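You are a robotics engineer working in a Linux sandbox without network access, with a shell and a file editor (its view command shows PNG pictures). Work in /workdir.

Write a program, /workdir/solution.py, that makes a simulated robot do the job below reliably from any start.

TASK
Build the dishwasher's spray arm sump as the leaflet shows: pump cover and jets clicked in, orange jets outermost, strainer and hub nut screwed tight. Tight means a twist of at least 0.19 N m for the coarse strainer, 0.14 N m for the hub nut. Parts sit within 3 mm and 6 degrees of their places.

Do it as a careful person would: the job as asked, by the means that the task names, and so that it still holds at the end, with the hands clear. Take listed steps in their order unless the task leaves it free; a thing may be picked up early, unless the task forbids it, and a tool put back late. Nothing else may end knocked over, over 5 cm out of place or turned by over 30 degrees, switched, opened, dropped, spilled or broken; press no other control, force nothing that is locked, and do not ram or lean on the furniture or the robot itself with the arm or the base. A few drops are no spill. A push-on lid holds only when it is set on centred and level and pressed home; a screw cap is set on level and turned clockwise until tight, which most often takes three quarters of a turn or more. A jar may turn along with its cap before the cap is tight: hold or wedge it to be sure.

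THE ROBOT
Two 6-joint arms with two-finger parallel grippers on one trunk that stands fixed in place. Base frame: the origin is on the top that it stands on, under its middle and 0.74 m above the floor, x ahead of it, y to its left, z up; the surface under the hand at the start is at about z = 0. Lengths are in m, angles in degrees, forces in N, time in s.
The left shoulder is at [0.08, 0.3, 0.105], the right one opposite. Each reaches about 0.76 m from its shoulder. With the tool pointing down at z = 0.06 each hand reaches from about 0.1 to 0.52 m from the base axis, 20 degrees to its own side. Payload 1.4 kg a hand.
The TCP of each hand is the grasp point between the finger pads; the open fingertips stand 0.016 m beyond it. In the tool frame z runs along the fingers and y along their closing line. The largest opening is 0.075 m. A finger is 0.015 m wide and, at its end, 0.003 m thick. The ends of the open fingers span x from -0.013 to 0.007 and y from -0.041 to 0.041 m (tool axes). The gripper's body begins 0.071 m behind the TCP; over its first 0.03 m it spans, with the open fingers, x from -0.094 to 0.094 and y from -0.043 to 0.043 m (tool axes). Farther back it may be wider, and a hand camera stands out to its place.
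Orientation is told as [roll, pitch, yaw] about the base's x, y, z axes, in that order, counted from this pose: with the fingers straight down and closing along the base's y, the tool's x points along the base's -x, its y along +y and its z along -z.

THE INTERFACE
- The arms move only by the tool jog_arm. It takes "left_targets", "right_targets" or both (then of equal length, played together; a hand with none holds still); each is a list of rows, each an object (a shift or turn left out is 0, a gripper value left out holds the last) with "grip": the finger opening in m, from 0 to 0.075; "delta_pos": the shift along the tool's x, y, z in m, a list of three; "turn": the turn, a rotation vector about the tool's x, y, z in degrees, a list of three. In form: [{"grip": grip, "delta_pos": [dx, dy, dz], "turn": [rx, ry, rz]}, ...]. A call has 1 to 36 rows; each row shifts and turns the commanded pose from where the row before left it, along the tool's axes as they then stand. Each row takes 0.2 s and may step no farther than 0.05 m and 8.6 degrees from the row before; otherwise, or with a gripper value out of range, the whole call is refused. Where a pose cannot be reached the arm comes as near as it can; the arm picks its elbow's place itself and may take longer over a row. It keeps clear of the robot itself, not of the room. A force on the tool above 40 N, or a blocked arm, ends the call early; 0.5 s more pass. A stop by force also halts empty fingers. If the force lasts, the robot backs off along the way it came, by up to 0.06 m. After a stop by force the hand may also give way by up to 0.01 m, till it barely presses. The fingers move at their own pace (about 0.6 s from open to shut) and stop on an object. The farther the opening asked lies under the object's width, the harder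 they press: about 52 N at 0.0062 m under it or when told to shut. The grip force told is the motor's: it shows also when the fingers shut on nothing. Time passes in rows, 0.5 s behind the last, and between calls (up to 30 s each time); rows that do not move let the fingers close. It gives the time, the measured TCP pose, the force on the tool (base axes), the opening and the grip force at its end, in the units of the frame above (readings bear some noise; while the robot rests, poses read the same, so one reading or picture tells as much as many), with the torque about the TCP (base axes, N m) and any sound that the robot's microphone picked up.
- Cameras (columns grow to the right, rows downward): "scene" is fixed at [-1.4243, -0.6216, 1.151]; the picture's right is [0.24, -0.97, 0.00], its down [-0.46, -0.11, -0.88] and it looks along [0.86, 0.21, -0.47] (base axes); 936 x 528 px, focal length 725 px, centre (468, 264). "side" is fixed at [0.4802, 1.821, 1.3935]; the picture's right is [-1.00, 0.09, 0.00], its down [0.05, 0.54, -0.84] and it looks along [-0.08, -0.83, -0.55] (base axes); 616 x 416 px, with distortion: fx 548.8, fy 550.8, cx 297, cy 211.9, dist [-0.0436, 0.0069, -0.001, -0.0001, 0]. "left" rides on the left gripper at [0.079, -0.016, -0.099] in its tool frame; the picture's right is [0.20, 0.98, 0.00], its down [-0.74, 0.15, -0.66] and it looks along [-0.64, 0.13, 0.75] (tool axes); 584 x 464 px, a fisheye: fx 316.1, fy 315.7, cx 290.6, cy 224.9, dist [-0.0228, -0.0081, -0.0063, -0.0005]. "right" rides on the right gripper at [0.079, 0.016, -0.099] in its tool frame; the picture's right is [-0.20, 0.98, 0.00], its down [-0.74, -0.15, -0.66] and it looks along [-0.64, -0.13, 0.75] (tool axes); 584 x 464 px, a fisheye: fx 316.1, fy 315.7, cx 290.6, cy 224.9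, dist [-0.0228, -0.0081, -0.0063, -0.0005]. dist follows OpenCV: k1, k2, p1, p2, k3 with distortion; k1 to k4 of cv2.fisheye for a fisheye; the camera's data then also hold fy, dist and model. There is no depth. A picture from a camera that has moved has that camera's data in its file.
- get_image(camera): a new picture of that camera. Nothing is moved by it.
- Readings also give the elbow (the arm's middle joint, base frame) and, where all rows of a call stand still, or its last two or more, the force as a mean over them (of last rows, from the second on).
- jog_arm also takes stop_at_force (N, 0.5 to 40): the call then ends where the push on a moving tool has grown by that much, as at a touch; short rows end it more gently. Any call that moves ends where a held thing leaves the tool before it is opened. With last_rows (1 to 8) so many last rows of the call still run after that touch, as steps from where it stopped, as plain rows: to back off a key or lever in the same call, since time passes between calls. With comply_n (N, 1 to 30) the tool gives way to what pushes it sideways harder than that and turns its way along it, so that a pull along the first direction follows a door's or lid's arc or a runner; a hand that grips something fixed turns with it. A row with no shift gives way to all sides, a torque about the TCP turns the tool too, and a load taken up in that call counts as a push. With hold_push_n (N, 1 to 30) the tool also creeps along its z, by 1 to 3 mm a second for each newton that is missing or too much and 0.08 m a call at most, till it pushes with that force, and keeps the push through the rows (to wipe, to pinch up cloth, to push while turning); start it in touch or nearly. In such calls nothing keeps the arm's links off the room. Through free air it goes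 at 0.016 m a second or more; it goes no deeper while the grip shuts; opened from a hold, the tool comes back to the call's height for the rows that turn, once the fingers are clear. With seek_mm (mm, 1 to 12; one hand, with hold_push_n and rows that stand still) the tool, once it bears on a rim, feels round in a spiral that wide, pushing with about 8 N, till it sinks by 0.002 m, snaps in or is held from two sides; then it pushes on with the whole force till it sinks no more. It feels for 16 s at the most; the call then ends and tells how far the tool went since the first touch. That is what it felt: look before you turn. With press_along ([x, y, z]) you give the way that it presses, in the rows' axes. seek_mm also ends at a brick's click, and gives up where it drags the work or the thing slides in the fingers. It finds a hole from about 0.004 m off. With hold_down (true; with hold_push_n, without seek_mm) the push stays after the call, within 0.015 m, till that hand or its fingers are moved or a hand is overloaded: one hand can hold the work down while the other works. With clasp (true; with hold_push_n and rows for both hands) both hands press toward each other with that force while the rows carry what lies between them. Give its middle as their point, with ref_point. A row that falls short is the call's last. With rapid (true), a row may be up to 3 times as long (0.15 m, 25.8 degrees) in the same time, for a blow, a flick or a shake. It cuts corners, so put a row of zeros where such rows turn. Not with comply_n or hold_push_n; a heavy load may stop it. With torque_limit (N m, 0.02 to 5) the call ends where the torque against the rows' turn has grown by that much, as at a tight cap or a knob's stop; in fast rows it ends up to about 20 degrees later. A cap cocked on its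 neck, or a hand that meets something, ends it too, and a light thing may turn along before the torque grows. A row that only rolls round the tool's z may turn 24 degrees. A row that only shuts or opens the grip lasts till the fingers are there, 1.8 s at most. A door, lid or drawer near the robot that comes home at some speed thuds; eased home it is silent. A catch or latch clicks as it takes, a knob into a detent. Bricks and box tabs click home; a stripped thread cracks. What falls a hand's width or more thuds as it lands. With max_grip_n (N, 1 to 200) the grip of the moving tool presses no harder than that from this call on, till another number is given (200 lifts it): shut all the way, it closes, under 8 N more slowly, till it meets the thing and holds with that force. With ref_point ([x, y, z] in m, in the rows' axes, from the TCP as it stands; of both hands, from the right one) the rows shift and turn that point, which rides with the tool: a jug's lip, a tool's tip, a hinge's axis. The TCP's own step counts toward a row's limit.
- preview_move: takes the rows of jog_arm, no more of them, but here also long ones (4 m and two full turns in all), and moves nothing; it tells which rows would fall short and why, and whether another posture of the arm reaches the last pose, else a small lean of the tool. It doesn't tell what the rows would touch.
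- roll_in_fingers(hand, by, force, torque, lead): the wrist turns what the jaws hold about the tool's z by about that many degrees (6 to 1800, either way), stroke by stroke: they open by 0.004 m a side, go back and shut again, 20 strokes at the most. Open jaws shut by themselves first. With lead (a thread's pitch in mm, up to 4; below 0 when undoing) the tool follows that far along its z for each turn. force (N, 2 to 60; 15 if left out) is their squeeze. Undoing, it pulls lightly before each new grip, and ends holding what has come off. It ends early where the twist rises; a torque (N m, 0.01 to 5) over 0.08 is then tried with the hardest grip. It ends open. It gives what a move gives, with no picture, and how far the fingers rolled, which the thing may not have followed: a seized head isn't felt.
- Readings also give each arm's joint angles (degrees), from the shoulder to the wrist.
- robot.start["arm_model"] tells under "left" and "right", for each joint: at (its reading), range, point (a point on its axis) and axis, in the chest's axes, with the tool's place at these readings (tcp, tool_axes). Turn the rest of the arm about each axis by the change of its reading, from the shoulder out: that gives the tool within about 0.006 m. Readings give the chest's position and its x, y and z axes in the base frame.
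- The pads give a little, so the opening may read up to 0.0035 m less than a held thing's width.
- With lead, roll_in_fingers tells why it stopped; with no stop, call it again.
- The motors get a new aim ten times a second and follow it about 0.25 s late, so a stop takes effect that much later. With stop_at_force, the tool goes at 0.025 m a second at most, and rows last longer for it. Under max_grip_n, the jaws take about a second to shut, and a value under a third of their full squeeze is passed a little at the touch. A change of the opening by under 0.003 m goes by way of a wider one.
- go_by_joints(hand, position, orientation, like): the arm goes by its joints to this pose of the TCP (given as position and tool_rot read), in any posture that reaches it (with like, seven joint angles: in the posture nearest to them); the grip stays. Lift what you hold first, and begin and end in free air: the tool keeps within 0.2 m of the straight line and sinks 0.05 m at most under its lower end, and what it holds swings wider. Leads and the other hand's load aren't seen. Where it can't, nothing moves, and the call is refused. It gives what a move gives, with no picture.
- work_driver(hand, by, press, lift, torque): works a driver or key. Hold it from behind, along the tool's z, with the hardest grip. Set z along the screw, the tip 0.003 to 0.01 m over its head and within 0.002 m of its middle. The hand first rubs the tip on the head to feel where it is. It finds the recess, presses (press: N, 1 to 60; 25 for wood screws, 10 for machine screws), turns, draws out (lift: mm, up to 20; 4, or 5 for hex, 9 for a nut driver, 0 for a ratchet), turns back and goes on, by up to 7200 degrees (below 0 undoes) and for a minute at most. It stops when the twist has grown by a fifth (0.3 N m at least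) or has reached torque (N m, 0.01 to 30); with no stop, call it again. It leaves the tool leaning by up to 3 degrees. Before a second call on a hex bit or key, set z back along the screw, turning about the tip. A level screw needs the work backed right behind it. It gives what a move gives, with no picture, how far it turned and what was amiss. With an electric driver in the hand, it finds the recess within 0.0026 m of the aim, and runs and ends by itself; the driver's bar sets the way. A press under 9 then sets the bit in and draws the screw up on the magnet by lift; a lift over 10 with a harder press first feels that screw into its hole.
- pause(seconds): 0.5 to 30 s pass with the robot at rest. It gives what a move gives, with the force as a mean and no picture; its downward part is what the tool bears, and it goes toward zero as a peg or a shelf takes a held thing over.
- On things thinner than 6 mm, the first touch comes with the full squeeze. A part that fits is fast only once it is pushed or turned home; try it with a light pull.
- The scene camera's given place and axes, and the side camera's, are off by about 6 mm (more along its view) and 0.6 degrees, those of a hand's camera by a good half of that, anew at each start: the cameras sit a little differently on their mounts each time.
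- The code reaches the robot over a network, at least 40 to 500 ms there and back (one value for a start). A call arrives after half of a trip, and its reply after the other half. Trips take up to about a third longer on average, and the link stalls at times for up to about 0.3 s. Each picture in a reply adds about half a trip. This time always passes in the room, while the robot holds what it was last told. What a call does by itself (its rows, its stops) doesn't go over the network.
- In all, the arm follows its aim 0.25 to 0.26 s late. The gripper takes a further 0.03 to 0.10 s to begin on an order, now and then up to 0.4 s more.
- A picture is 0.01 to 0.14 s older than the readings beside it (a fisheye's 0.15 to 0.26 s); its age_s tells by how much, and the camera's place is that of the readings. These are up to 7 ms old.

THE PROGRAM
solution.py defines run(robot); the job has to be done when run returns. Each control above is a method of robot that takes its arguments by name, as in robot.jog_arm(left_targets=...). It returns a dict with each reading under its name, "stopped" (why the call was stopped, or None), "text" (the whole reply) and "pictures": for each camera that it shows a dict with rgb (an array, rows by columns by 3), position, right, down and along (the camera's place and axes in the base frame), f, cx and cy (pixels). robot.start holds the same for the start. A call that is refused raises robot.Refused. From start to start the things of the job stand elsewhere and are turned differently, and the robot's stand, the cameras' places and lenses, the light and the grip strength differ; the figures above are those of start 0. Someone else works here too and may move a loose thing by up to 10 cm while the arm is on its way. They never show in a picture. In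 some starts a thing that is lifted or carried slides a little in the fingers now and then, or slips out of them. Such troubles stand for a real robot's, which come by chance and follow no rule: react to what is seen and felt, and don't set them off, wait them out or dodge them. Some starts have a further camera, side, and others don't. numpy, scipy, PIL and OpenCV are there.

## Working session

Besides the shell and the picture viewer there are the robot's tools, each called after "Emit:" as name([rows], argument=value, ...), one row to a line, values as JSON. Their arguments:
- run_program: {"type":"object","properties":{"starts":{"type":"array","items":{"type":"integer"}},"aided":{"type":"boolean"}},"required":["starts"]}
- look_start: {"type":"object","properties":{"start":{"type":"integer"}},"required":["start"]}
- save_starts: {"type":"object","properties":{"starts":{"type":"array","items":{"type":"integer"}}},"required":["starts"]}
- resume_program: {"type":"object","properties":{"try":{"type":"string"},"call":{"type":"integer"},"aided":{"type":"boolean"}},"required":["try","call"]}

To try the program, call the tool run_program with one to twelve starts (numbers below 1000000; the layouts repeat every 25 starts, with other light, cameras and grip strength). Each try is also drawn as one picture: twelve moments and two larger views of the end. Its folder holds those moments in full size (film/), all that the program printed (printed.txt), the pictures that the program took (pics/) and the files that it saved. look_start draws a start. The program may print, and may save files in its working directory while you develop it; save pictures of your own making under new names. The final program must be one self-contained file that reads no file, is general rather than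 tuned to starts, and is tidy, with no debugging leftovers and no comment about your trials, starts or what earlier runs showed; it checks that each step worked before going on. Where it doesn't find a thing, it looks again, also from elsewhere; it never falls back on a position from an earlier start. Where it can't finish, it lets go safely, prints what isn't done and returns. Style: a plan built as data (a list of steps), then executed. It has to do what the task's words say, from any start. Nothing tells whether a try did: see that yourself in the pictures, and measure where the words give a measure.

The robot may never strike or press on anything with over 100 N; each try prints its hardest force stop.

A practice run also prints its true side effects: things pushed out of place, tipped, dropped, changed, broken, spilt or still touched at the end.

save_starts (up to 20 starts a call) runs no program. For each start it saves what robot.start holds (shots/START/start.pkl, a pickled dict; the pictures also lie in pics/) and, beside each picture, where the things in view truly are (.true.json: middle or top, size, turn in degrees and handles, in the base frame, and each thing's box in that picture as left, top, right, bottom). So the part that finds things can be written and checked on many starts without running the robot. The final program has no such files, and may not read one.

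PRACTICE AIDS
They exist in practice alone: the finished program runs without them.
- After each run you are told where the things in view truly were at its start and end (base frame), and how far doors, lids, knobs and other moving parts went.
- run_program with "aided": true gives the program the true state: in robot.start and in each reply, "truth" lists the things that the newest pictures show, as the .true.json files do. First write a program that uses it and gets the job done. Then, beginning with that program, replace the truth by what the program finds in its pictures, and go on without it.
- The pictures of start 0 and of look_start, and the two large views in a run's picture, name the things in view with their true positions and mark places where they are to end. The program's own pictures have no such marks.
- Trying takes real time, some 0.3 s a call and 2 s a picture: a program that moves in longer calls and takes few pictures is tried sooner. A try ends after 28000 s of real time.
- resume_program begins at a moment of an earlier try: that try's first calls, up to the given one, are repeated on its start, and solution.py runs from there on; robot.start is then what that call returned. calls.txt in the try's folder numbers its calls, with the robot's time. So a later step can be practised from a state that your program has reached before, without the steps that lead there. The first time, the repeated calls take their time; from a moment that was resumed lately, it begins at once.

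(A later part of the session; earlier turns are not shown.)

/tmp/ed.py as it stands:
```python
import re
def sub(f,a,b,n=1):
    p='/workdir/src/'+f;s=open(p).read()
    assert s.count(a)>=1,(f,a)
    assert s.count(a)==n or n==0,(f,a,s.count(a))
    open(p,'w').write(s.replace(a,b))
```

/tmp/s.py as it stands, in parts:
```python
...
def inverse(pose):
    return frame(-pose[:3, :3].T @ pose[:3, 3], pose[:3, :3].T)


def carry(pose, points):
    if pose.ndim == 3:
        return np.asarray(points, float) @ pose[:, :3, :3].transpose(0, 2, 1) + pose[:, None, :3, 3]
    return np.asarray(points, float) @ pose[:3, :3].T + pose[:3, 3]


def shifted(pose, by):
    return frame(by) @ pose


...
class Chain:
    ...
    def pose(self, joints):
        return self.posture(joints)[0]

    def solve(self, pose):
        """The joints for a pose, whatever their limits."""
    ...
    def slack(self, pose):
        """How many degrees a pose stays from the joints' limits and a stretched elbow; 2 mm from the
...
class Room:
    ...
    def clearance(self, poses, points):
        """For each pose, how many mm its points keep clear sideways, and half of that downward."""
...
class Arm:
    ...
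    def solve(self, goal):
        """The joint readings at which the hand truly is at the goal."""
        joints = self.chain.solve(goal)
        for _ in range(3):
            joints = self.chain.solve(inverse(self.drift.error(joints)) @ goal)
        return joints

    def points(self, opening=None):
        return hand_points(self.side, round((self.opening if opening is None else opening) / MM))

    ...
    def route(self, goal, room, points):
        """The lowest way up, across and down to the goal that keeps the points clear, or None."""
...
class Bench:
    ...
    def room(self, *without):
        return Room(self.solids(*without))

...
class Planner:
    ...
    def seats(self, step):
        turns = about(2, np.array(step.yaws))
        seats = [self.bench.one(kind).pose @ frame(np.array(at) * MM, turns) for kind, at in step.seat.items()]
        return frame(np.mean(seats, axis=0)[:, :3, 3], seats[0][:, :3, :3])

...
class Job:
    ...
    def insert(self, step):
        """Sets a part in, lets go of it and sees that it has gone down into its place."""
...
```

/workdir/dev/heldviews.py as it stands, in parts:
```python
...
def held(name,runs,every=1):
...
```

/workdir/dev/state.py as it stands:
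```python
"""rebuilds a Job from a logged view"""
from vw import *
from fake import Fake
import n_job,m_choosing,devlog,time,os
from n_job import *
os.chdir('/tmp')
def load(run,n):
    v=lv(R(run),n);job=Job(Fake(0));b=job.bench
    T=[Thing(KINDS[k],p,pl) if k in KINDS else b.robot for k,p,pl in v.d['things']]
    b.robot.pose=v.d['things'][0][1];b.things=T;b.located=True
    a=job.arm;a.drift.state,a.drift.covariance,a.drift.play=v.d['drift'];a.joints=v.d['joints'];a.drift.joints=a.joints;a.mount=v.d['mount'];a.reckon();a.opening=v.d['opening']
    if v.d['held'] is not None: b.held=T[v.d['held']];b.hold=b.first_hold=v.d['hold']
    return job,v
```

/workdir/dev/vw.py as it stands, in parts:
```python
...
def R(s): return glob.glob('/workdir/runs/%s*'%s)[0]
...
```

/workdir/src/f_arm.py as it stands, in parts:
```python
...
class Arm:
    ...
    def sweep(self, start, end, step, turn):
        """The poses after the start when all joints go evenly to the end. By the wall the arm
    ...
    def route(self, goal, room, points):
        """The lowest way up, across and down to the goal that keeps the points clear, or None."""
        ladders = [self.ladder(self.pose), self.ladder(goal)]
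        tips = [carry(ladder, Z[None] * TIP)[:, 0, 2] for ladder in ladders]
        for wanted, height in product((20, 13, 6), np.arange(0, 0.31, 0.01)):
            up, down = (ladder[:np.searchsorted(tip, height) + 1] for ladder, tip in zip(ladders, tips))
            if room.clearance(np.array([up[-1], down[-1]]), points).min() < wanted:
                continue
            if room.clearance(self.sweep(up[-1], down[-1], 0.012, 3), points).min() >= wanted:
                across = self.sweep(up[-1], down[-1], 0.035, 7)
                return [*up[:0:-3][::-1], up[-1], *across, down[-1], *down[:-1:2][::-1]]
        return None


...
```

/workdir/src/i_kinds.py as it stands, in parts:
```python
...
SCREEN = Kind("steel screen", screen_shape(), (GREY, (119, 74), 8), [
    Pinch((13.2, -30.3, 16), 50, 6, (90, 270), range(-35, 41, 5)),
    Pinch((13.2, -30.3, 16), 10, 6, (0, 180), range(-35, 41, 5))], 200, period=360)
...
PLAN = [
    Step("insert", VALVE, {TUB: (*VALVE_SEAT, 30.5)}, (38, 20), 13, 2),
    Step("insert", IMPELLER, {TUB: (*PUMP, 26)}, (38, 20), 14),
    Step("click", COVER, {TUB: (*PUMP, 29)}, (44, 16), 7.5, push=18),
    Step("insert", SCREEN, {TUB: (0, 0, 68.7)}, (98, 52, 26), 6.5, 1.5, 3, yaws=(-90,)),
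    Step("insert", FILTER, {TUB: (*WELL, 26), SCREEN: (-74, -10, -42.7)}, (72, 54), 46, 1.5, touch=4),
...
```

```bash
cd /workdir; dev/ar 021_start138 1 42 12 | cut -c1-200
```

```text
 c100 r t158 [438.2 -224.8 51.2] w53.9 g36 F [0.6 0.2 6.9] 
 c101 r t158 [438.2 -224.8 51.2] w53.9 g36 F [1.1 1 6.3] 
 c102 r t160 [436.4 -224.9 50.1] w74 g0 F [0.7 0.7 3.2] {'max_grip_n': 200} 
 c103 r t161 [429.6 -225.1 67.4] w74 g0 F [-0.1 0.5 -3.1] 
===== insert steel screen 0
grasp steel screen width 50.00 tool z [1.7 63.9 -76.9] joints [49.2 50.3 40.6 56.3 23.9 31.9]
 c104 r t169 [402.9 139.4 136.6] w67.9 g0 F [-4.1 -5.1 -1.6] 
 look 105 0.64 26 moved [0 0 0] [0 0 0] 
 sight steel screen 0.85 262 by [5.2 6 4] [1 -0.6 -0.3] at [391.8 205.6 43.5] TRUE [372 195 39] tilt 0 yaw 0 err [14.6 4.6 0.5]
 c106 r t171 [401 151 74.3] w67.9 g0 F [0.6 0.2 2.3] 
 look 107 0.44 13 moved [0 0 0] [0 0 0] 
 sight steel screen 0.85 252 by [-0.7 1.4 0.2] [0.2 -0.3 0.2] at [391.1 207 43.7] TRUE [372 195 39] tilt 0 yaw 0 err [19.8 10.6 4.5]
 c108 r t173 [400.2 155.8 66.7] w67.9 g0 F [-0.3 -1.4 1.9] 
 c109 r t174 [400.2 156.2 65.2] w67.9 g0 F [-3.4 -4.7 0.3] 
 c110 r t176 [399 163.9 51.5] w67.9 g0 F [-5.2 -7.2 -0.9] 
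 look 111 0.74 13 moved [0 0 0] [0 0 0] 
 sight steel screen 0.75 198 by [-1.8 -0.8 -0.3] [-0.3 0.2 -0.6] at [389.3 206.3 43.5] TRUE [372 195 39] tilt 0 yaw 0 err [19.1 12 4.7]
 c112 r t178 [399.8 168.8 52.5] w67.9 g0 F [-6.5 -8.4 -1.6] 
 c113 r t179 [400.3 168.6 52.5] w67.9 g0 F [-6.3 -7.8 -0.7] 
 c114 r t180 [402.8 172.1 58.9] w67.9 g0 F [-6.9 -8 -1.6] 
 c115 r t181 [401.8 173.6 58.3] w67.9 g0 F [-4.5 -5.7 -0.6] 
 c116 r t183 [401.2 170.3 56.5] w67.9 g0 F [-1.3 -4.1 0.3] 
 c117 r t184 [400.7 169.8 56.3] w49.5 g56 F [-3.3 -4.6 0.5] {'max_grip_n': 200} 
 c118 r t186 [395.4 163.6 64.5] w49.5 g57 F [-8.3 -9.2 -3.6] 
 hold 0.70 183 0.81 208 centre [2.3 0.2 11.3] turn [-1.2 -0.3 -0.4]
 look 119 0.30 4 moved [0 0 0] [0 0 0] TRUE [366 188 45] tilt 2 yaw 0 err [18.2 12 5.2]
seat 55.23 joints [26.9 -1.5 104.2 42.9 -18.7 -23.9]
 c120 r t190 [411.5 -121.8 213.1] w49.4 g56 F [2.3 10.2 6.1] 
 SLID 1.50 [-0.2 1.4 0.3] [-1.9 -1.7 -1.2]
 hold 0.74 190 0.74 190 centre [1.9 0 11.9] turn [0 0 0]
 look 121 0.13 64 moved [0 0 0] [0 0 0] TRUE [436 -104 203] tilt 9 yaw -80 err [11 0.3 1.2]
 seat off [14.9 55.1 123.6] [6 -6 9.1]
TROUBLE the sump has been moved 
===== insert steel screen 1
 c122 r t195 [385 -219.5 286] w49.6 g57 F [4.3 1.3 11.7] 
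 hold 0.28 73 0.61 174 centre [2.2 -0 11.8] turn [0 -0 0.1]
 look 123 0.15 78 moved [0 0 0] [0 0 0] TRUE [404 -241 266] tilt 41 yaw -174 err [5.3 12.6 -9.1]
 sump True 0.15 80 [434.9 -165.9 -0.3] -2.86
 sump False 0.12 67 [443.4 -140.7 0.6] 6.23
 sump False 0.13 74 [387 -167.1 -0.5] -5.91
 sump False 0.14 61 [429.8 -196.8 -0.5] -3.07
 sump False 0.12 69 [432.5 -132.8 0.1] -1.77
```

View /workdir/runs/021_start138/film.png

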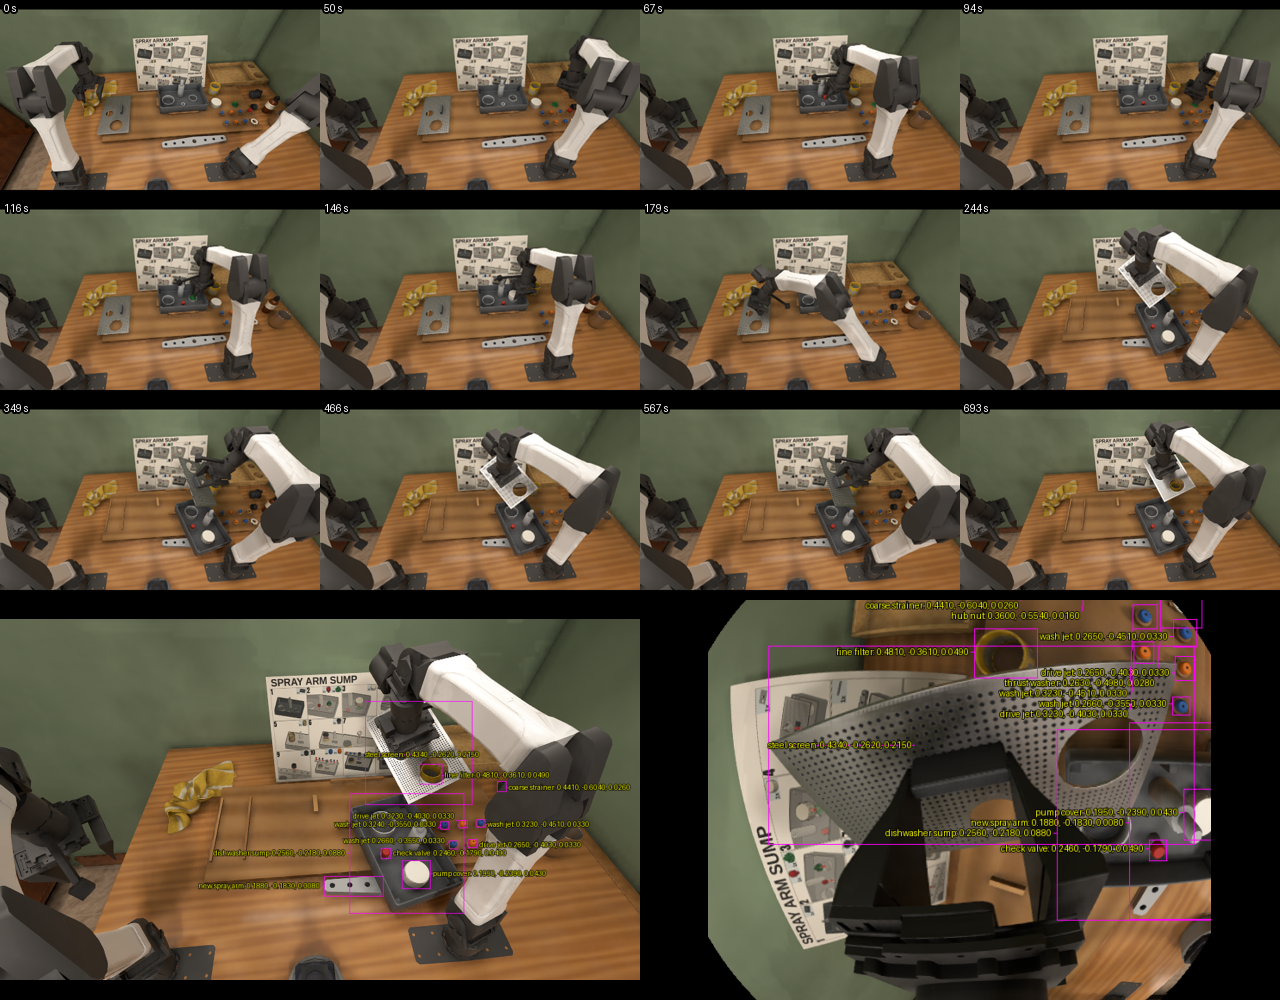

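```bash
cd /workdir && ls runs/021_start138/film; awk '/===== click pump cover 0/,/===== insert steel/' runs/021_start138/dev.txt | grep -E "^grasp|^seat|heard|c10[0-3] |c9[5-9] " | cut -c1-200; cat > /tmp/q9.py <<'E'
from state import *
np.set_printoptions(precision=0,suppress=True,linewidth=200)
import glob
ns=sorted(int(f[-8:-4]) for f in glob.glob(R('021_start138')+'/v/*.pkl'));n=[k for k in ns if k<100][-1]
job,v=load('021_start138',n);a=job.arm;b=job.bench
job2,v2=load('021_start138',105)
b.held.pose=job2.bench.one(COVER).pose;b.held=None
a.pose=a.pose.copy();a.pose[:3,3]=(.4296,-.2251,.0674);a.opening=.074
path=a.route(job2.arm.pose,b.room(),a.points(.068))
print(a.chain.solve(a.pose),a.chain.slack(a.pose))
for p in path: print(p[:3,3]*1000,p[:3,2]*100,a.chain.solve(p),b.room().clearance(p[None],a.points(.068)))
E
dev/py /tmp/q9.py
```

```text
00_0s.png
01_50s.png
02_67s.png
03_94s.png
04_116s.png
05_146s.png
06_179s.png
07_244s.png
08_349s.png
09_466s.png
10_567s.png
11_693s.png
grasp pump cover width 55.20 tool z [3.0 -3.0 -99.9] joints [-14.0 14.8 92.2 70.9 -1.2 -75.8]
seat 49.99 joints [5.0 24.5 77.5 77.9 -0.0 -97.0]
    c95 r t150 [437.2 -223.5 61.9] w53.9 g37 F [-0.4 0.5 1.8] T[-0.02 0.06 0.04] lag [-0.3 1.0 -1.0 -0.8 0.4 -0.6]  
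    c96 r t152 [436.9 -223.8 56.7] w53.9 g36 F [-0.3 0.6 1.4] T[-0.08 0.02 -0.06] lag [-0.3 1.3 -1.0 -0.9 0.4 0.8]  
    c97 r t153 [436.9 -224.1 53.2] w53.9 g36 F [-0.8 0.6 2.7] T[-0.05 0.09 0.00] lag [-0.2 1.4 -1.0 -1.1 0.3 0.8]  
    c98 r t156 [437.8 -224.6 51.3] w53.9 g36 F [0.3 0.9 11.3] T[-0.21 -0.02 -0.01] lag [-0.1 3.0 0.1 -1.4 -1.6 0.4]  heard: snap
    c99 r t156 [438.2 -224.8 51.3] w53.9 g36 F [2.0 0.3 7.1] T[-0.19 -0.03 0.00] lag [-0.1 0.8 0.1 -0.8 -0.7 0.4]  
    c100 r t158 [438.2 -224.8 51.2] w53.9 g36 F [0.6 0.2 6.9] T[-0.15 -0.09 0.02] lag [-0.1 0.7 0.1 -0.7 -0.5 0.3]  
    c101 r t158 [438.2 -224.8 51.2] w53.9 g36 F [1.1 1.0 6.3] T[-0.16 -0.25 0.00] lag [-0.2 0.7 0.2 -0.7 -0.5 0.2]  
    c102 r t160 [436.4 -224.9 50.1] w74.0 g0 F [0.7 0.7 3.2] T[0.01 0.02 -0.03] lag [-0.2 0.7 -0.2 -0.6 -0.6 0.3] {'max_grip_n': 200} 
    c103 r t161 [429.6 -225.1 67.4] w74.0 g0 F [-0.1 0.5 -3.1] T[0.01 -0.06 0.04] lag [-0.1 -1.4 -2.2 0.5 -0.5 0.2]  
[  5.  23.  76.  81.  -0. -95.] 20.54381757543551
[ 430. -225.   77.] [  -1.   -0. -100.] [  5.  23.  74.  83.  -0. -95.] [6]
[ 430. -225.  107.] [  -1.   -0. -100.] [  5.  22.  68.  90.  -0. -95.] [20]
[ 429. -225.  137.] [   3.   -0. -100.] [  5.  21.  64.  94.  -0. -95.] [20]
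[ 428. -225.  167.] [  10.    0. -100.] [  5.  17.  61.  96.  -0. -95.] [20]
[ 428. -225.  167.] [  10.    0. -100.] [  5.  17.  61.  96.  -0. -95.] [20]
[ 431. -211.  168.] [ 12.   3. -99.] [  7.  18.  60.  95.   1. -90.] [20]
[ 433. -198.  169.] [ 14.   5. -99.] [  8.  19.  59.  94.   2. -85.] [20]
[ 436. -184.  170.] [ 15.   7. -99.] [ 10.  20.  57.  93.   3. -80.] [20]
[ 437. -170.  170.] [ 17.  10. -98.] [ 11.  22.  56.  92.   3. -75.] [20]
[ 438. -157.  170.] [ 18.  12. -98.] [ 13.  23.  54.  91.   4. -70.] [20]
[ 439. -144.  171.] [ 19.  15. -97.] [ 15.  24.  53.  90.   5. -65.] [20]
[ 440. -130.  171.] [ 20.  17. -96.] [ 16.  25.  52.  89.   6. -60.] [20]
[ 440. -117.  171.] [ 21.  20. -96.] [ 18.  26.  50.  89.   7. -55.] [20]
[ 440. -104.  170.] [ 22.  23. -95.] [ 20.  27.  49.  88.   8. -50.] [20]
[440. -91. 170.] [ 22.  26. -94.] [ 21.  28.  47.  87.   9. -45.] [20]
[440. -78. 170.] [ 23.  28. -93.] [ 23.  29.  46.  86.  10. -40.] [20]
[440. -65. 169.] [ 23.  31. -92.] [ 24.  30.  44.  85.  11. -36.] [20]
[439. -52. 169.] [ 23.  34. -91.] [ 26.  31.  43.  84.  12. -31.] [20]
[438. -38. 168.] [ 23.  37. -90.] [ 28.  32.  42.  83.  13. -26.] [20]
[437. -25. 168.] [ 23.  40. -89.] [ 29.  33.  40.  82.  14. -21.] [20]
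[436. -11. 167.] [ 22.  43. -88.] [ 31.  35.  39.  82.  15. -16.] [20]
[435.   3. 166.] [ 22.  46. -86.] [ 33.  36.  37.  81.  16. -11.] [20]
[433.  17. 166.] [ 21.  48. -85.] [34. 37. 36. 80. 16. -6.] [20]
[431.  32. 165.] [ 20.  51. -84.] [36. 38. 35. 79. 17. -1.] [20]
[429.  46. 165.] [ 18.  54. -82.] [38. 39. 33. 78. 18.  4.] [20]
[426.  61. 165.] [ 17.  56. -81.] [39. 40. 32. 77. 19.  9.] [20]
[423.  77. 165.] [ 15.  59. -79.] [41. 41. 30. 76. 20. 14.] [20]
[419.  93. 165.] [ 14.  61. -78.] [42. 42. 29. 75. 21. 18.] [20]
[415. 109. 166.] [ 12.  64. -76.] [44. 43. 27. 75. 22. 23.] [20]
[410. 125. 166.] [ 10.  66. -74.] [46. 44. 26. 74. 23. 28.] [20]
[405. 141. 167.] [  8.  68. -73.] [47. 45. 25. 73. 24. 33.] [20]
[405. 141. 167.] [  8.  68. -73.] [47. 45. 25. 73. 24. 33.] [20]
[405. 142. 158.] [  6.  66. -75.] [47. 48. 21. 76. 24. 33.] [20]
[405. 142. 138.] [  4.  64. -76.] [47. 49. 22. 75. 24. 33.] [20]
```

View /workdir/runs/021_start138/film/06_179s.png

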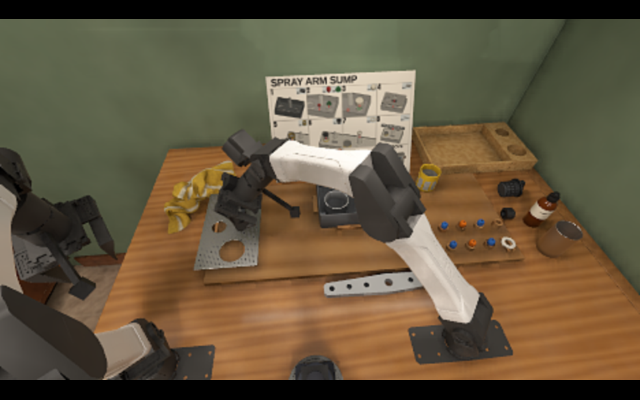

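```bash
cd /workdir && dev/py vw.py 021_start138 119 121 123 125; grep -E "^    c1(1[89]|2[0-9]) " runs/021_start138/dev.txt | cut -c1-220; cat > /tmp/q10.py <<'E'
from state import *
np.set_printoptions(precision=0,suppress=True,linewidth=200)
job,v=load('021_start138',119);a=job.arm;b=job.bench;b.pinch=SCREEN.pinches[0]
step=PLAN[3];seat=job.planner.seats(step)[0]
ladder=a.ladder(shifted(seat,Z*step.gates[1]*MM)@inverse(b.hold));goal=ladder[min(len(ladder)-1,round((step.gates[0]-step.gates[1])/10))]
pts=np.vstack([a.points(),carry(b.hold,np.vstack(SCREEN.pieces))]);room=b.room()
path=a.route(goal,room,pts)
print(len(np.vstack(SCREEN.pieces)))
for p in path:
    s=p@b.hold;print(p[:3,3]*1000,s[:3,2]*100,'screen',s[:3,3]*1000,'low',carry(s,SCREEN.corners)[:,2].min()*1000//1,a.chain.solve(p),a.solve(p),room.clearance(p[None],pts))
E
dev/py /tmp/q10.py; grep -n "def screen_shape" -A10 src/g_parts.py
```

```text
    c118 r t186 [395.4 163.6 64.5] w49.5 g57 F [-8.3 -9.2 -3.6] T[0.06 0.01 0.03] lag [0.4 -1.2 -1.5 -0.6 -0.5 -0.7]  
    c120 r t190 [411.5 -121.8 213.1] w49.4 g56 F [2.3 10.2 6.1] T[-0.13 -0.12 0.57] lag [-3.3 -1.9 2.5 5.7 -6.6 -2.1]  
    c122 r t195 [385.0 -219.5 286.0] w49.6 g57 F [4.3 1.3 11.7] T[-0.67 0.04 0.31] lag [1.1 3.7 5.0 8.2 8.4 2.9]  
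    c124 r t210 [315.1 -198.4 217.8] w49.6 g56 F [1.0 -1.0 1.1] T[-0.08 -0.05 -0.01] lag [9.9 1.6 -1.8 -6.7 8.8 5.2]  right hand out of reach, approached as far as the arm can: row 3 (row 3: joint 4 at its end (1 is at t
    c126 r t225 [368.6 -274.4 236.8] w49.6 g56 F [-3.8 2.7 -5.3] T[-0.06 0.12 -0.03] lag [1.1 1.3 -2.1 -0.3 0.8 2.0]  
    c128 r t244 [419.0 -168.2 251.5] w49.6 g56 F [-3.0 -3.6 -3.7] T[0.05 0.09 -0.04] lag [-0.8 0.6 1.3 -2.1 -1.6 1.8]  
313
[396. 164.  95.] [  1.   1. 100.] screen [384. 200.  68.] low 65.0 [50. 53. 25. 70. 21. 30.] [50. 49. 33. 68. 24. 30.] [20]
[396. 164. 124.] [ -1.  -1. 100.] screen [384. 200.  99.] low 96.0 [50. 52. 20. 73. 21. 30.] [50. 47. 30. 71. 24. 30.] [20]
[396. 164. 124.] [ -1.  -1. 100.] screen [384. 200.  99.] low 96.0 [50. 52. 20. 73. 21. 30.] [50. 47. 30. 71. 24. 30.] [20]
[406. 140. 135.] [ -0.   1. 100.] screen [399. 177. 109.] low 107.0 [48. 48. 25. 73. 18. 26.] [48. 44. 32. 72. 21. 26.] [20]
[415. 115. 146.] [  1.   3. 100.] screen [412. 152. 118.] low 115.0 [47. 44. 30. 72. 15. 22.] [46. 41. 36. 72. 18. 22.] [20]
[422.  90. 155.] [  2.   4. 100.] screen [423. 126. 127.] low 123.0 [45. 40. 34. 72. 12. 17.] [44. 37. 39. 72. 15. 17.] [20]
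[427.  64. 164.] [  3.   5. 100.] screen [432. 100. 136.] low 130.0 [43. 36. 39. 71.  9. 13.] [42. 33. 43. 72. 12. 13.] [20]
[430.  37. 172.] [  4.   5. 100.] screen [440.  72. 143.] low 137.0 [41. 31. 44. 71.  6.  9.] [40. 30. 47. 71.  9.  9.] [20]
[431.  11. 179.] [  5.   5. 100.] screen [445.  44. 150.] low 144.0 [39. 27. 48. 70.  3.  5.] [38. 26. 51. 71.  6.  5.] [20]
[431. -16. 185.] [  6.   5. 100.] screen [449.  16. 156.] low 150.0 [38. 23. 53. 70. -0.  1.] [37. 22. 56. 70.  3.  1.] [20]
[429. -42. 189.] [  6.   4. 100.] screen [450. -13. 161.] low 154.0 [36. 19. 58. 69. -3. -3.] [35. 18. 60. 70. -0. -3.] [20]
[425. -68. 193.] [  6.   3. 100.] screen [450. -42. 165.] low 158.0 [34. 15. 62. 68. -7. -7.] [33. 14. 64. 69. -3. -7.] [20]
[420. -94. 196.] [  5.   2. 100.] screen [449. -71. 168.] low 162.0 [ 32.  11.  67.  68. -10. -12.] [ 31.  10.  69.  69.  -6. -11.] [20]
[ 414. -120.  197.] [  4.   2. 100.] screen [ 445. -100.  170.] low 165.0 [ 31.   6.  72.  67. -13. -16.] [ 29.   6.  73.  68.  -9. -15.] [20]
[ 406. -145.  198.] [  2.   1. 100.] screen [ 440. -129.  171.] low 168.0 [ 29.   2.  77.  67. -16. -20.] [ 27.   2.  78.  67. -12. -19.] [20]
[ 397. -169.  197.] [  0.  -0. 100.] screen [ 433. -157.  171.] low 170.0 [ 27.  -2.  81.  66. -19. -24.] [ 25.  -2.  82.  67. -15. -22.] [20]
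[ 397. -169.  197.] [  0.  -0. 100.] screen [ 433. -157.  171.] low 170.0 [ 27.  -2.  81.  66. -19. -24.] [ 25.  -2.  82.  67. -15. -22.] [20]
69:def screen_shape():
70-    shape = Shape().prism(rectangle(119, 74), 0, 3, EITHER, EITHER)
71-    shape.hole(30.3, 3, (-73.8, -10.2), EITHER, EITHER).hole(18, 3, (0, 31.5), EITHER, EITHER)
72-    shape.prism(rectangle(24.5, 4.8, (13.1, -30.2)), 3, 24.3, DARK, EITHER, step=3)
73-    for low, high in (((-119, -74), (-104, 74)), ((-104, -74), (-43, -41)), ((-104, 20), (-43, 74)),
74-                      ((-43, -74), (-18, 74)), ((-18, -74), (18, 13)), ((-18, 50), (18, 74)),
75-                      ((18, -74), (119, 74))):
76-        shape.solid((*low, 0), (*high, 3))
77-    return shape.solid((-11.4, -35, 3), (37.4, -25.8, 24.1))
78-
79-
```

View /tmp/a.png

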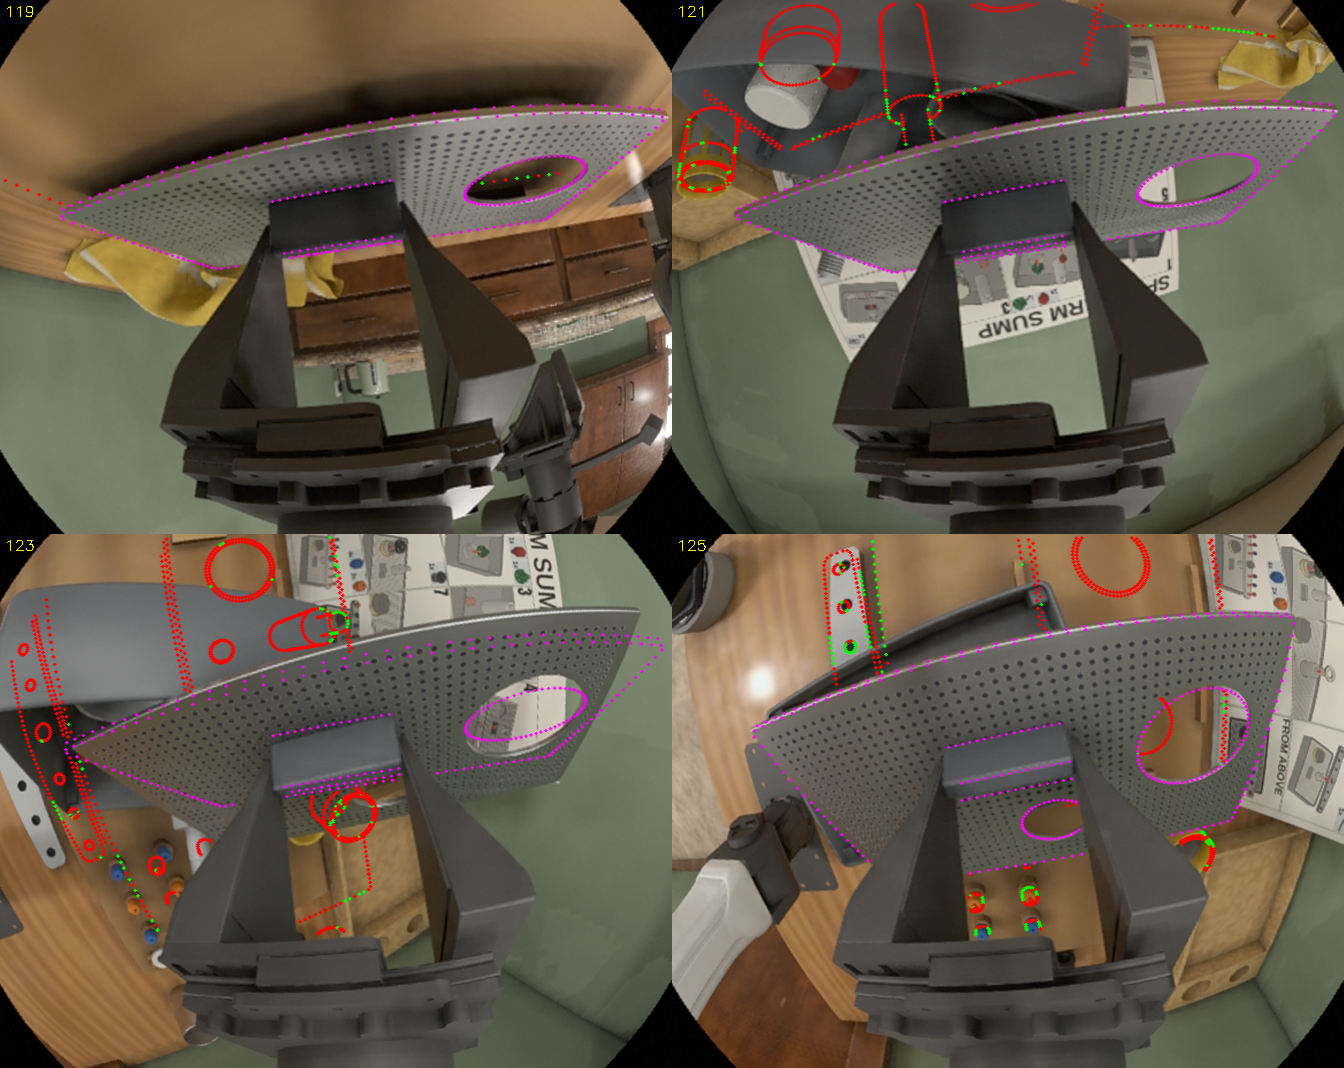

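```bash
cd /workdir && python3 - <<'E'
import sys; sys.path.insert(0,'/tmp')
from ed import sub
sub('f_arm.py','''        """The lowest way up, across and down to the goal that keeps the points clear, or None."""''','''        """A way up, across and down to the goal that keeps the points clear, or None.
        It has some headroom if it can, and is no higher than that takes."""''')
sub('f_arm.py','''        for wanted, height in product((20, 13, 6), np.arange(0, 0.31, 0.01)):
            up, down = (ladder[:np.searchsorted(tip, height) + 1] for ladder, tip in zip(ladders, tips))
            if room.clearance(np.array([up[-1], down[-1]]), points).min() < wanted:
                continue
            if room.clearance(self.sweep(up[-1], down[-1], 0.012, 3), points).min() >= wanted:
''','''        margins = (0.03, 20), (0.015, 20), (0, 20), (0, 13), (0, 6)
        for (headroom, wanted), height in product(margins, np.arange(0, 0.31, 0.01)):
            def clear(poses):
                return room.clearance(shifted(poses, -Z * headroom), points).min() >= wanted

            up, down = (ladder[:np.searchsorted(tip, height) + 1] for ladder, tip in zip(ladders, tips))
            if clear(np.array([up[-1], down[-1]])) and clear(self.sweep(up[-1], down[-1], 0.012, 3)):
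''')
E
dev/py /tmp/q10.py | cut -c1-100; dev/ar 021_start142 1 24 12 | cut -c1-200;  grep -E "^    c[0-9]+ " runs/021_start142/dev.txt | tail -5 | cut -c1-400
```

```text
313
[396. 164.  95.] [  1.   1. 100.] screen [384. 200.  68.] low 65.0 [50. 53. 25. 70. 21. 30.] [50. 49
[396. 164. 124.] [ -1.  -1. 100.] screen [384. 200.  99.] low 96.0 [50. 52. 20. 73. 21. 30.] [50. 47
[395. 163. 154.] [ -6.  -7. 100.] screen [385. 201. 129.] low 117.0 [50. 47. 24. 70. 21. 30.] [50. 4
[394. 162. 183.] [-10. -12.  99.] screen [386. 202. 160.] low 139.0 [50. 44. 26. 68. 21. 30.] [50. 4
[394. 162. 213.] [-12. -15.  98.] screen [386. 202. 191.] low 165.0 [50. 46. 15. 75. 21. 30.] [50. 4
[394. 162. 213.] [-12. -15.  98.] screen [386. 202. 191.] low 165.0 [50. 46. 15. 75. 21. 30.] [50. 4
[404. 140. 217.] [-11. -11.  99.] screen [399. 180. 194.] low 173.0 [49. 43. 20. 74. 18. 26.] [48. 3
[412. 117. 220.] [-9. -8. 99.] screen [411. 156. 197.] low 181.0 [47. 39. 24. 74. 15. 22.] [46. 36. 
[418.  93. 223.] [ -8.  -6. 100.] screen [421. 132. 199.] low 187.0 [45. 36. 28. 74. 12. 18.] [44. 3
[423.  69. 225.] [ -6.  -4. 100.] screen [430. 108. 201.] low 192.0 [44. 33. 32. 74. 10. 14.] [43. 3
[427.  45. 227.] [ -4.  -2. 100.] screen [437.  82. 202.] low 196.0 [42. 29. 37. 73.  7. 11.] [41. 2
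[429.  20. 229.] [ -3.  -1. 100.] screen [443.  56. 203.] low 199.0 [40. 26. 41. 73.  4.  7.] [39. 2
[429.  -4. 229.] [ -1.  -0. 100.] screen [447.  30. 204.] low 202.0 [39. 23. 45. 73.  1.  3.] [37. 2
[428. -29. 230.] [ -0.   0. 100.] screen [449.   3. 203.] low 203.0 [37. 19. 50. 73. -2. -1.] [36. 1
[426. -53. 229.] [  1.   0. 100.] screen [450. -24. 203.] low 201.0 [35. 16. 54. 72. -5. -5.] [34. 1
[423. -77. 228.] [  1.   0. 100.] screen [450. -51. 201.] low 200.0 [34. 12. 58. 72. -7. -9.] [32. 1
[ 418. -101.  226.] [  2.   0. 100.] screen [448. -78. 200.] low 198.0 [ 32.   9.  63.  72. -10. -12
[ 412. -124.  224.] [  1.   0. 100.] screen [ 444. -104.  197.] low 195.0 [ 30.   6.  67.  71. -13. 
[ 405. -147.  221.] [  1.   0. 100.] screen [ 439. -131.  194.] low 193.0 [ 29.   2.  71.  71. -16. 
[ 397. -169.  217.] [  0.  -0. 100.] screen [ 433. -157.  191.] low 190.0 [ 27.  -1.  76.  71. -19. 
[ 397. -169.  217.] [  0.  -0. 100.] screen [ 433. -157.  191.] low 190.0 [ 27.  -1.  76.  71. -19. 
[ 397. -169.  197.] [  0.  -0. 100.] screen [ 433. -157.  171.] low 170.0 [ 27.  -2.  81.  66. -19. 
grasp impeller width 14.00 tool z [4.7 -18.2 -98.2] joints [-39.3 42.8 51.6 76.8 -6.4 -35.2]
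 c58 r t114 [414.3 -579.2 131.1] w26.9 g0 F [-7 5.4 -3.6] 
 look 59 0.93 47 moved [0.9 2.2 -0.2] [0.3 -0.1 -0.2] 
 sight impeller 0.79 66 by [0.1 0.4 -0.1] [0 0 -0] at [415.1 -583.1 14.2] TRUE [427 -579 12] tilt 0 yaw -70 err [-12 -4.5 2.3]
 c60 r t116 [420.4 -582.7 60.3] w26.9 g0 F [-0.6 -0.2 2.3] 
 look 61 0.97 34 moved [0.4 0.2 0.3] [-0 -0.1 0] 
 sight impeller 0.74 61 by [0.5 -0.4 -0.8] [-0 0 -0] at [415.6 -583.5 13.3] TRUE [427 -579 12] tilt 0 yaw -70 err [-11.9 -4.1 2.2]
 c62 r t119 [414.5 -578.2 51.5] w26.9 g0 F [0.3 -0.1 2.5] 
 c63 r t121 [414.7 -578.8 35.1] w26.9 g0 F [-1.1 2.1 0.7] 
 look 64 0.95 51 moved [-0.9 -0.2 -1.2] [0.3 0 -0] 
 sight impeller 0.77 56 by [-0.6 -0.2 -0.4] [0 0 -0] at [415 -583.7 12.9] TRUE [427 -579 12] tilt 0 yaw -70 err [-11.4 -4.5 1.3]
 c65 r t123 [415.9 -582 32.1] w26.9 g0 F [2.3 -1.3 1.2] 
 c66 r t125 [415.2 -582.9 29.9] w14.2 g16 F [-0.2 0.7 1.7] {'max_grip_n': 20} 
 c67 r t126 [413.4 -581.3 40.8] w13.8 g15 F [-7 5.4 -2.1] 
 hold 0.72 42 0.74 43 centre [0.1 -0 8.8] turn [-0.1 -0.1 0]
 look 68 0.96 33 moved [-0 0.5 -0.3] [0.1 0.1 0.1] TRUE [425 -577 23] tilt 1 yaw -62 err [-12 -4.9 0.7]
seat 53.79 joints [8.3 24.6 75.8 78.7 -10 -84.3]
TROUBLE the arm cannot reach that far 
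===== insert impeller 1
TROUBLE the arm cannot reach that far 
===== insert impeller 2
TROUBLE the arm cannot reach that far 
===== insert impeller 3
TROUBLE the arm cannot reach that far 
===== insert impeller 4
TROUBLE the arm cannot reach that far 
===== insert impeller 5
TROUBLE the arm cannot reach that far 
===== insert impeller 6
TROUBLE the arm cannot reach that far 
    c73 r t134 [414.3 -582.0 29.3] w13.7 g15 F [7.1 -4.4 1.7] T[0.02 0.08 0.06] lag [-0.3 1.2 1.1 -1.1 0.6 -0.8]  
    c74 r t137 [414.3 -582.4 29.6] w13.7 g16 F [5.5 -3.0 -0.3] T[0.02 0.04 0.07] lag [-0.3 0.8 0.9 -0.7 0.5 -0.6]  
    c75 r t138 [414.2 -582.4 29.5] w26.6 g0 F [2.7 -1.5 -0.3] T[-0.01 0.02 0.09] lag [-0.3 0.8 0.8 -0.7 0.5 -0.6] {'max_grip_n': 200} 
    c76 r t140 [410.8 -578.9 63.0] w26.6 g0 F [-0.1 0.1 -3.1] T[-0.01 -0.04 0.09] lag [0.3 0.1 -1.1 0.6 -0.3 -0.8]  
    c77 r t144 [358.9 -386.3 251.0] w26.6 g0 F [1.5 -3.1 2.8] T[-0.07 0.06 0.07] lag [0.7 0.4 0.9 -0.8 1.3 -1.3]  
```

```bash
cd /workdir && dev/ar 021_start140 1 8 3 | cut -c1-200; grep -A1 "find impeller" runs/021_start140/dev.txt | head -2; grep -E "^grasp impeller|^  lay" runs/017_start115/dev.txt | cut -c1-200;  grep -E "^  look" runs/021_start140/dev.txt | sed -n 17,24p | cut -c1-30
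```

```text
 seat off [-1.1 1 -0.6] [-0.2 1 9.1]
 c62 r t106 [391.6 -168 66.4] w18.6 g17 F [-2.5 -1.2 -0.3] 
 c63 r t107 [391.7 -168 66.4] w32.8 g0 F [-2.8 -1.1 -0.6] {'max_grip_n': 200} 
 c64 r t109 [393.2 -169.8 89.7] w32.8 g0 F [0 1.3 -3] 
 look 65 0.68 689 moved [2.3 0.5 -0.6] [0 -0.4 0] 
 sight check valve 0.95 31 by [-0.3 0.4 -0.7] [-0 -0 0] at [391.1 -167.5 44.1] TRUE [391 -162 45] tilt 0 yaw 127 err [0.5 -5.9 -0.2]
 SEATED [-0.3 0.4 -0.7]
===== insert impeller 0
TROUBLE the impeller cannot be taken hold of where it lies 
===== insert impeller 1
 c66 r t112 [353.7 -191.5 244.8] w32.8 g0 F [4.4 -0.5 4.2] 
 look 67 0.76 953 moved [-2.8 -1.2 -0.8] [-0.5 0.4 0.1] 
  find impeller [63.7 151.6 200.4 -310.2 21.3 41.6]
    TRUE [209.0 -314.0 20.0] tilt 48 yaw 148.0 err [-8.6 3.8 1.3]
  lay 177.26 True [130.0 -112.5 16.0] axis [25.9 -0.0 96.6]
grasp impeller width 14.00 tool z [-25.5 -4.2 -96.6] joints [-1.3 -1.2 116.5 79.4 -2.7 0.8]
grasp impeller width 14.00 tool z [-0.9 0.2 -100.0] joints [79.7 -13.5 123.4 70.0 0.5 85.3]
  look 49 0.71 289 moved [0.1 
  look 51 0.71 306 moved [0.7 
  look 56 0.71 314 moved [0.6 
  look 61 0.66 267 moved [0.7 
  look 65 0.68 689 moved [2.3 
  look 67 0.76 953 moved [-2.8
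  look 69 0.76 505 moved [0.6 
  look 71 0.69 243 moved [0.3 
```

```bash
cd /workdir; ls; ls src dev old; wc -l src/*.py
```

```text
dev
old
pics
runs
shots
solution.py
src
start0
dev:
__pycache__
ar
arm1.py
ba0.pkl
ba0.py
base.py
build
cam.py
ds.py
expl.py
fake.py
findtest.py
fing0.py
fing1.py
fit.py
heldviews.py
holdtest.py
insump.py
jets.py
kin1.py
kin2.py
kin3.py
knocks.py
ld.py
lg
loc5.py
mont.py
parts1.py
plantest.py
py
refind.py
refit.py
reloc.py
scr1.py
selfc.py
selfc2.py
st1.py
st2.py
st3.py
state.py
stub.py
sump1.py
sv.py
t1.py
t2.py
t3.py
t4.py
t5.py
tp
tw
undef.py
vw.py

old:
ctx3
src1
src_015
src_016
src_017
src_018
src_021
t1.py

src:
__pycache__
a_geometry.py
b_shapes.py
c_gripper.py
d_matching.py
devlog.py
e_chain.py
f_arm.py
g_parts.py
h_room.py
i_kinds.py
j_finding.py
k_bench.py
l_hand.py
m_choosing.py
n_job.py
   103 src/a_geometry.py
   172 src/b_shapes.py
    63 src/c_gripper.py
   224 src/d_matching.py
    33 src/devlog.py
    96 src/e_chain.py
   306 src/f_arm.py
   125 src/g_parts.py
    39 src/h_room.py
   163 src/i_kinds.py
   114 src/j_finding.py
   198 src/k_bench.py
   228 src/l_hand.py
   125 src/m_choosing.py
   371 src/n_job.py
  2360 total
```

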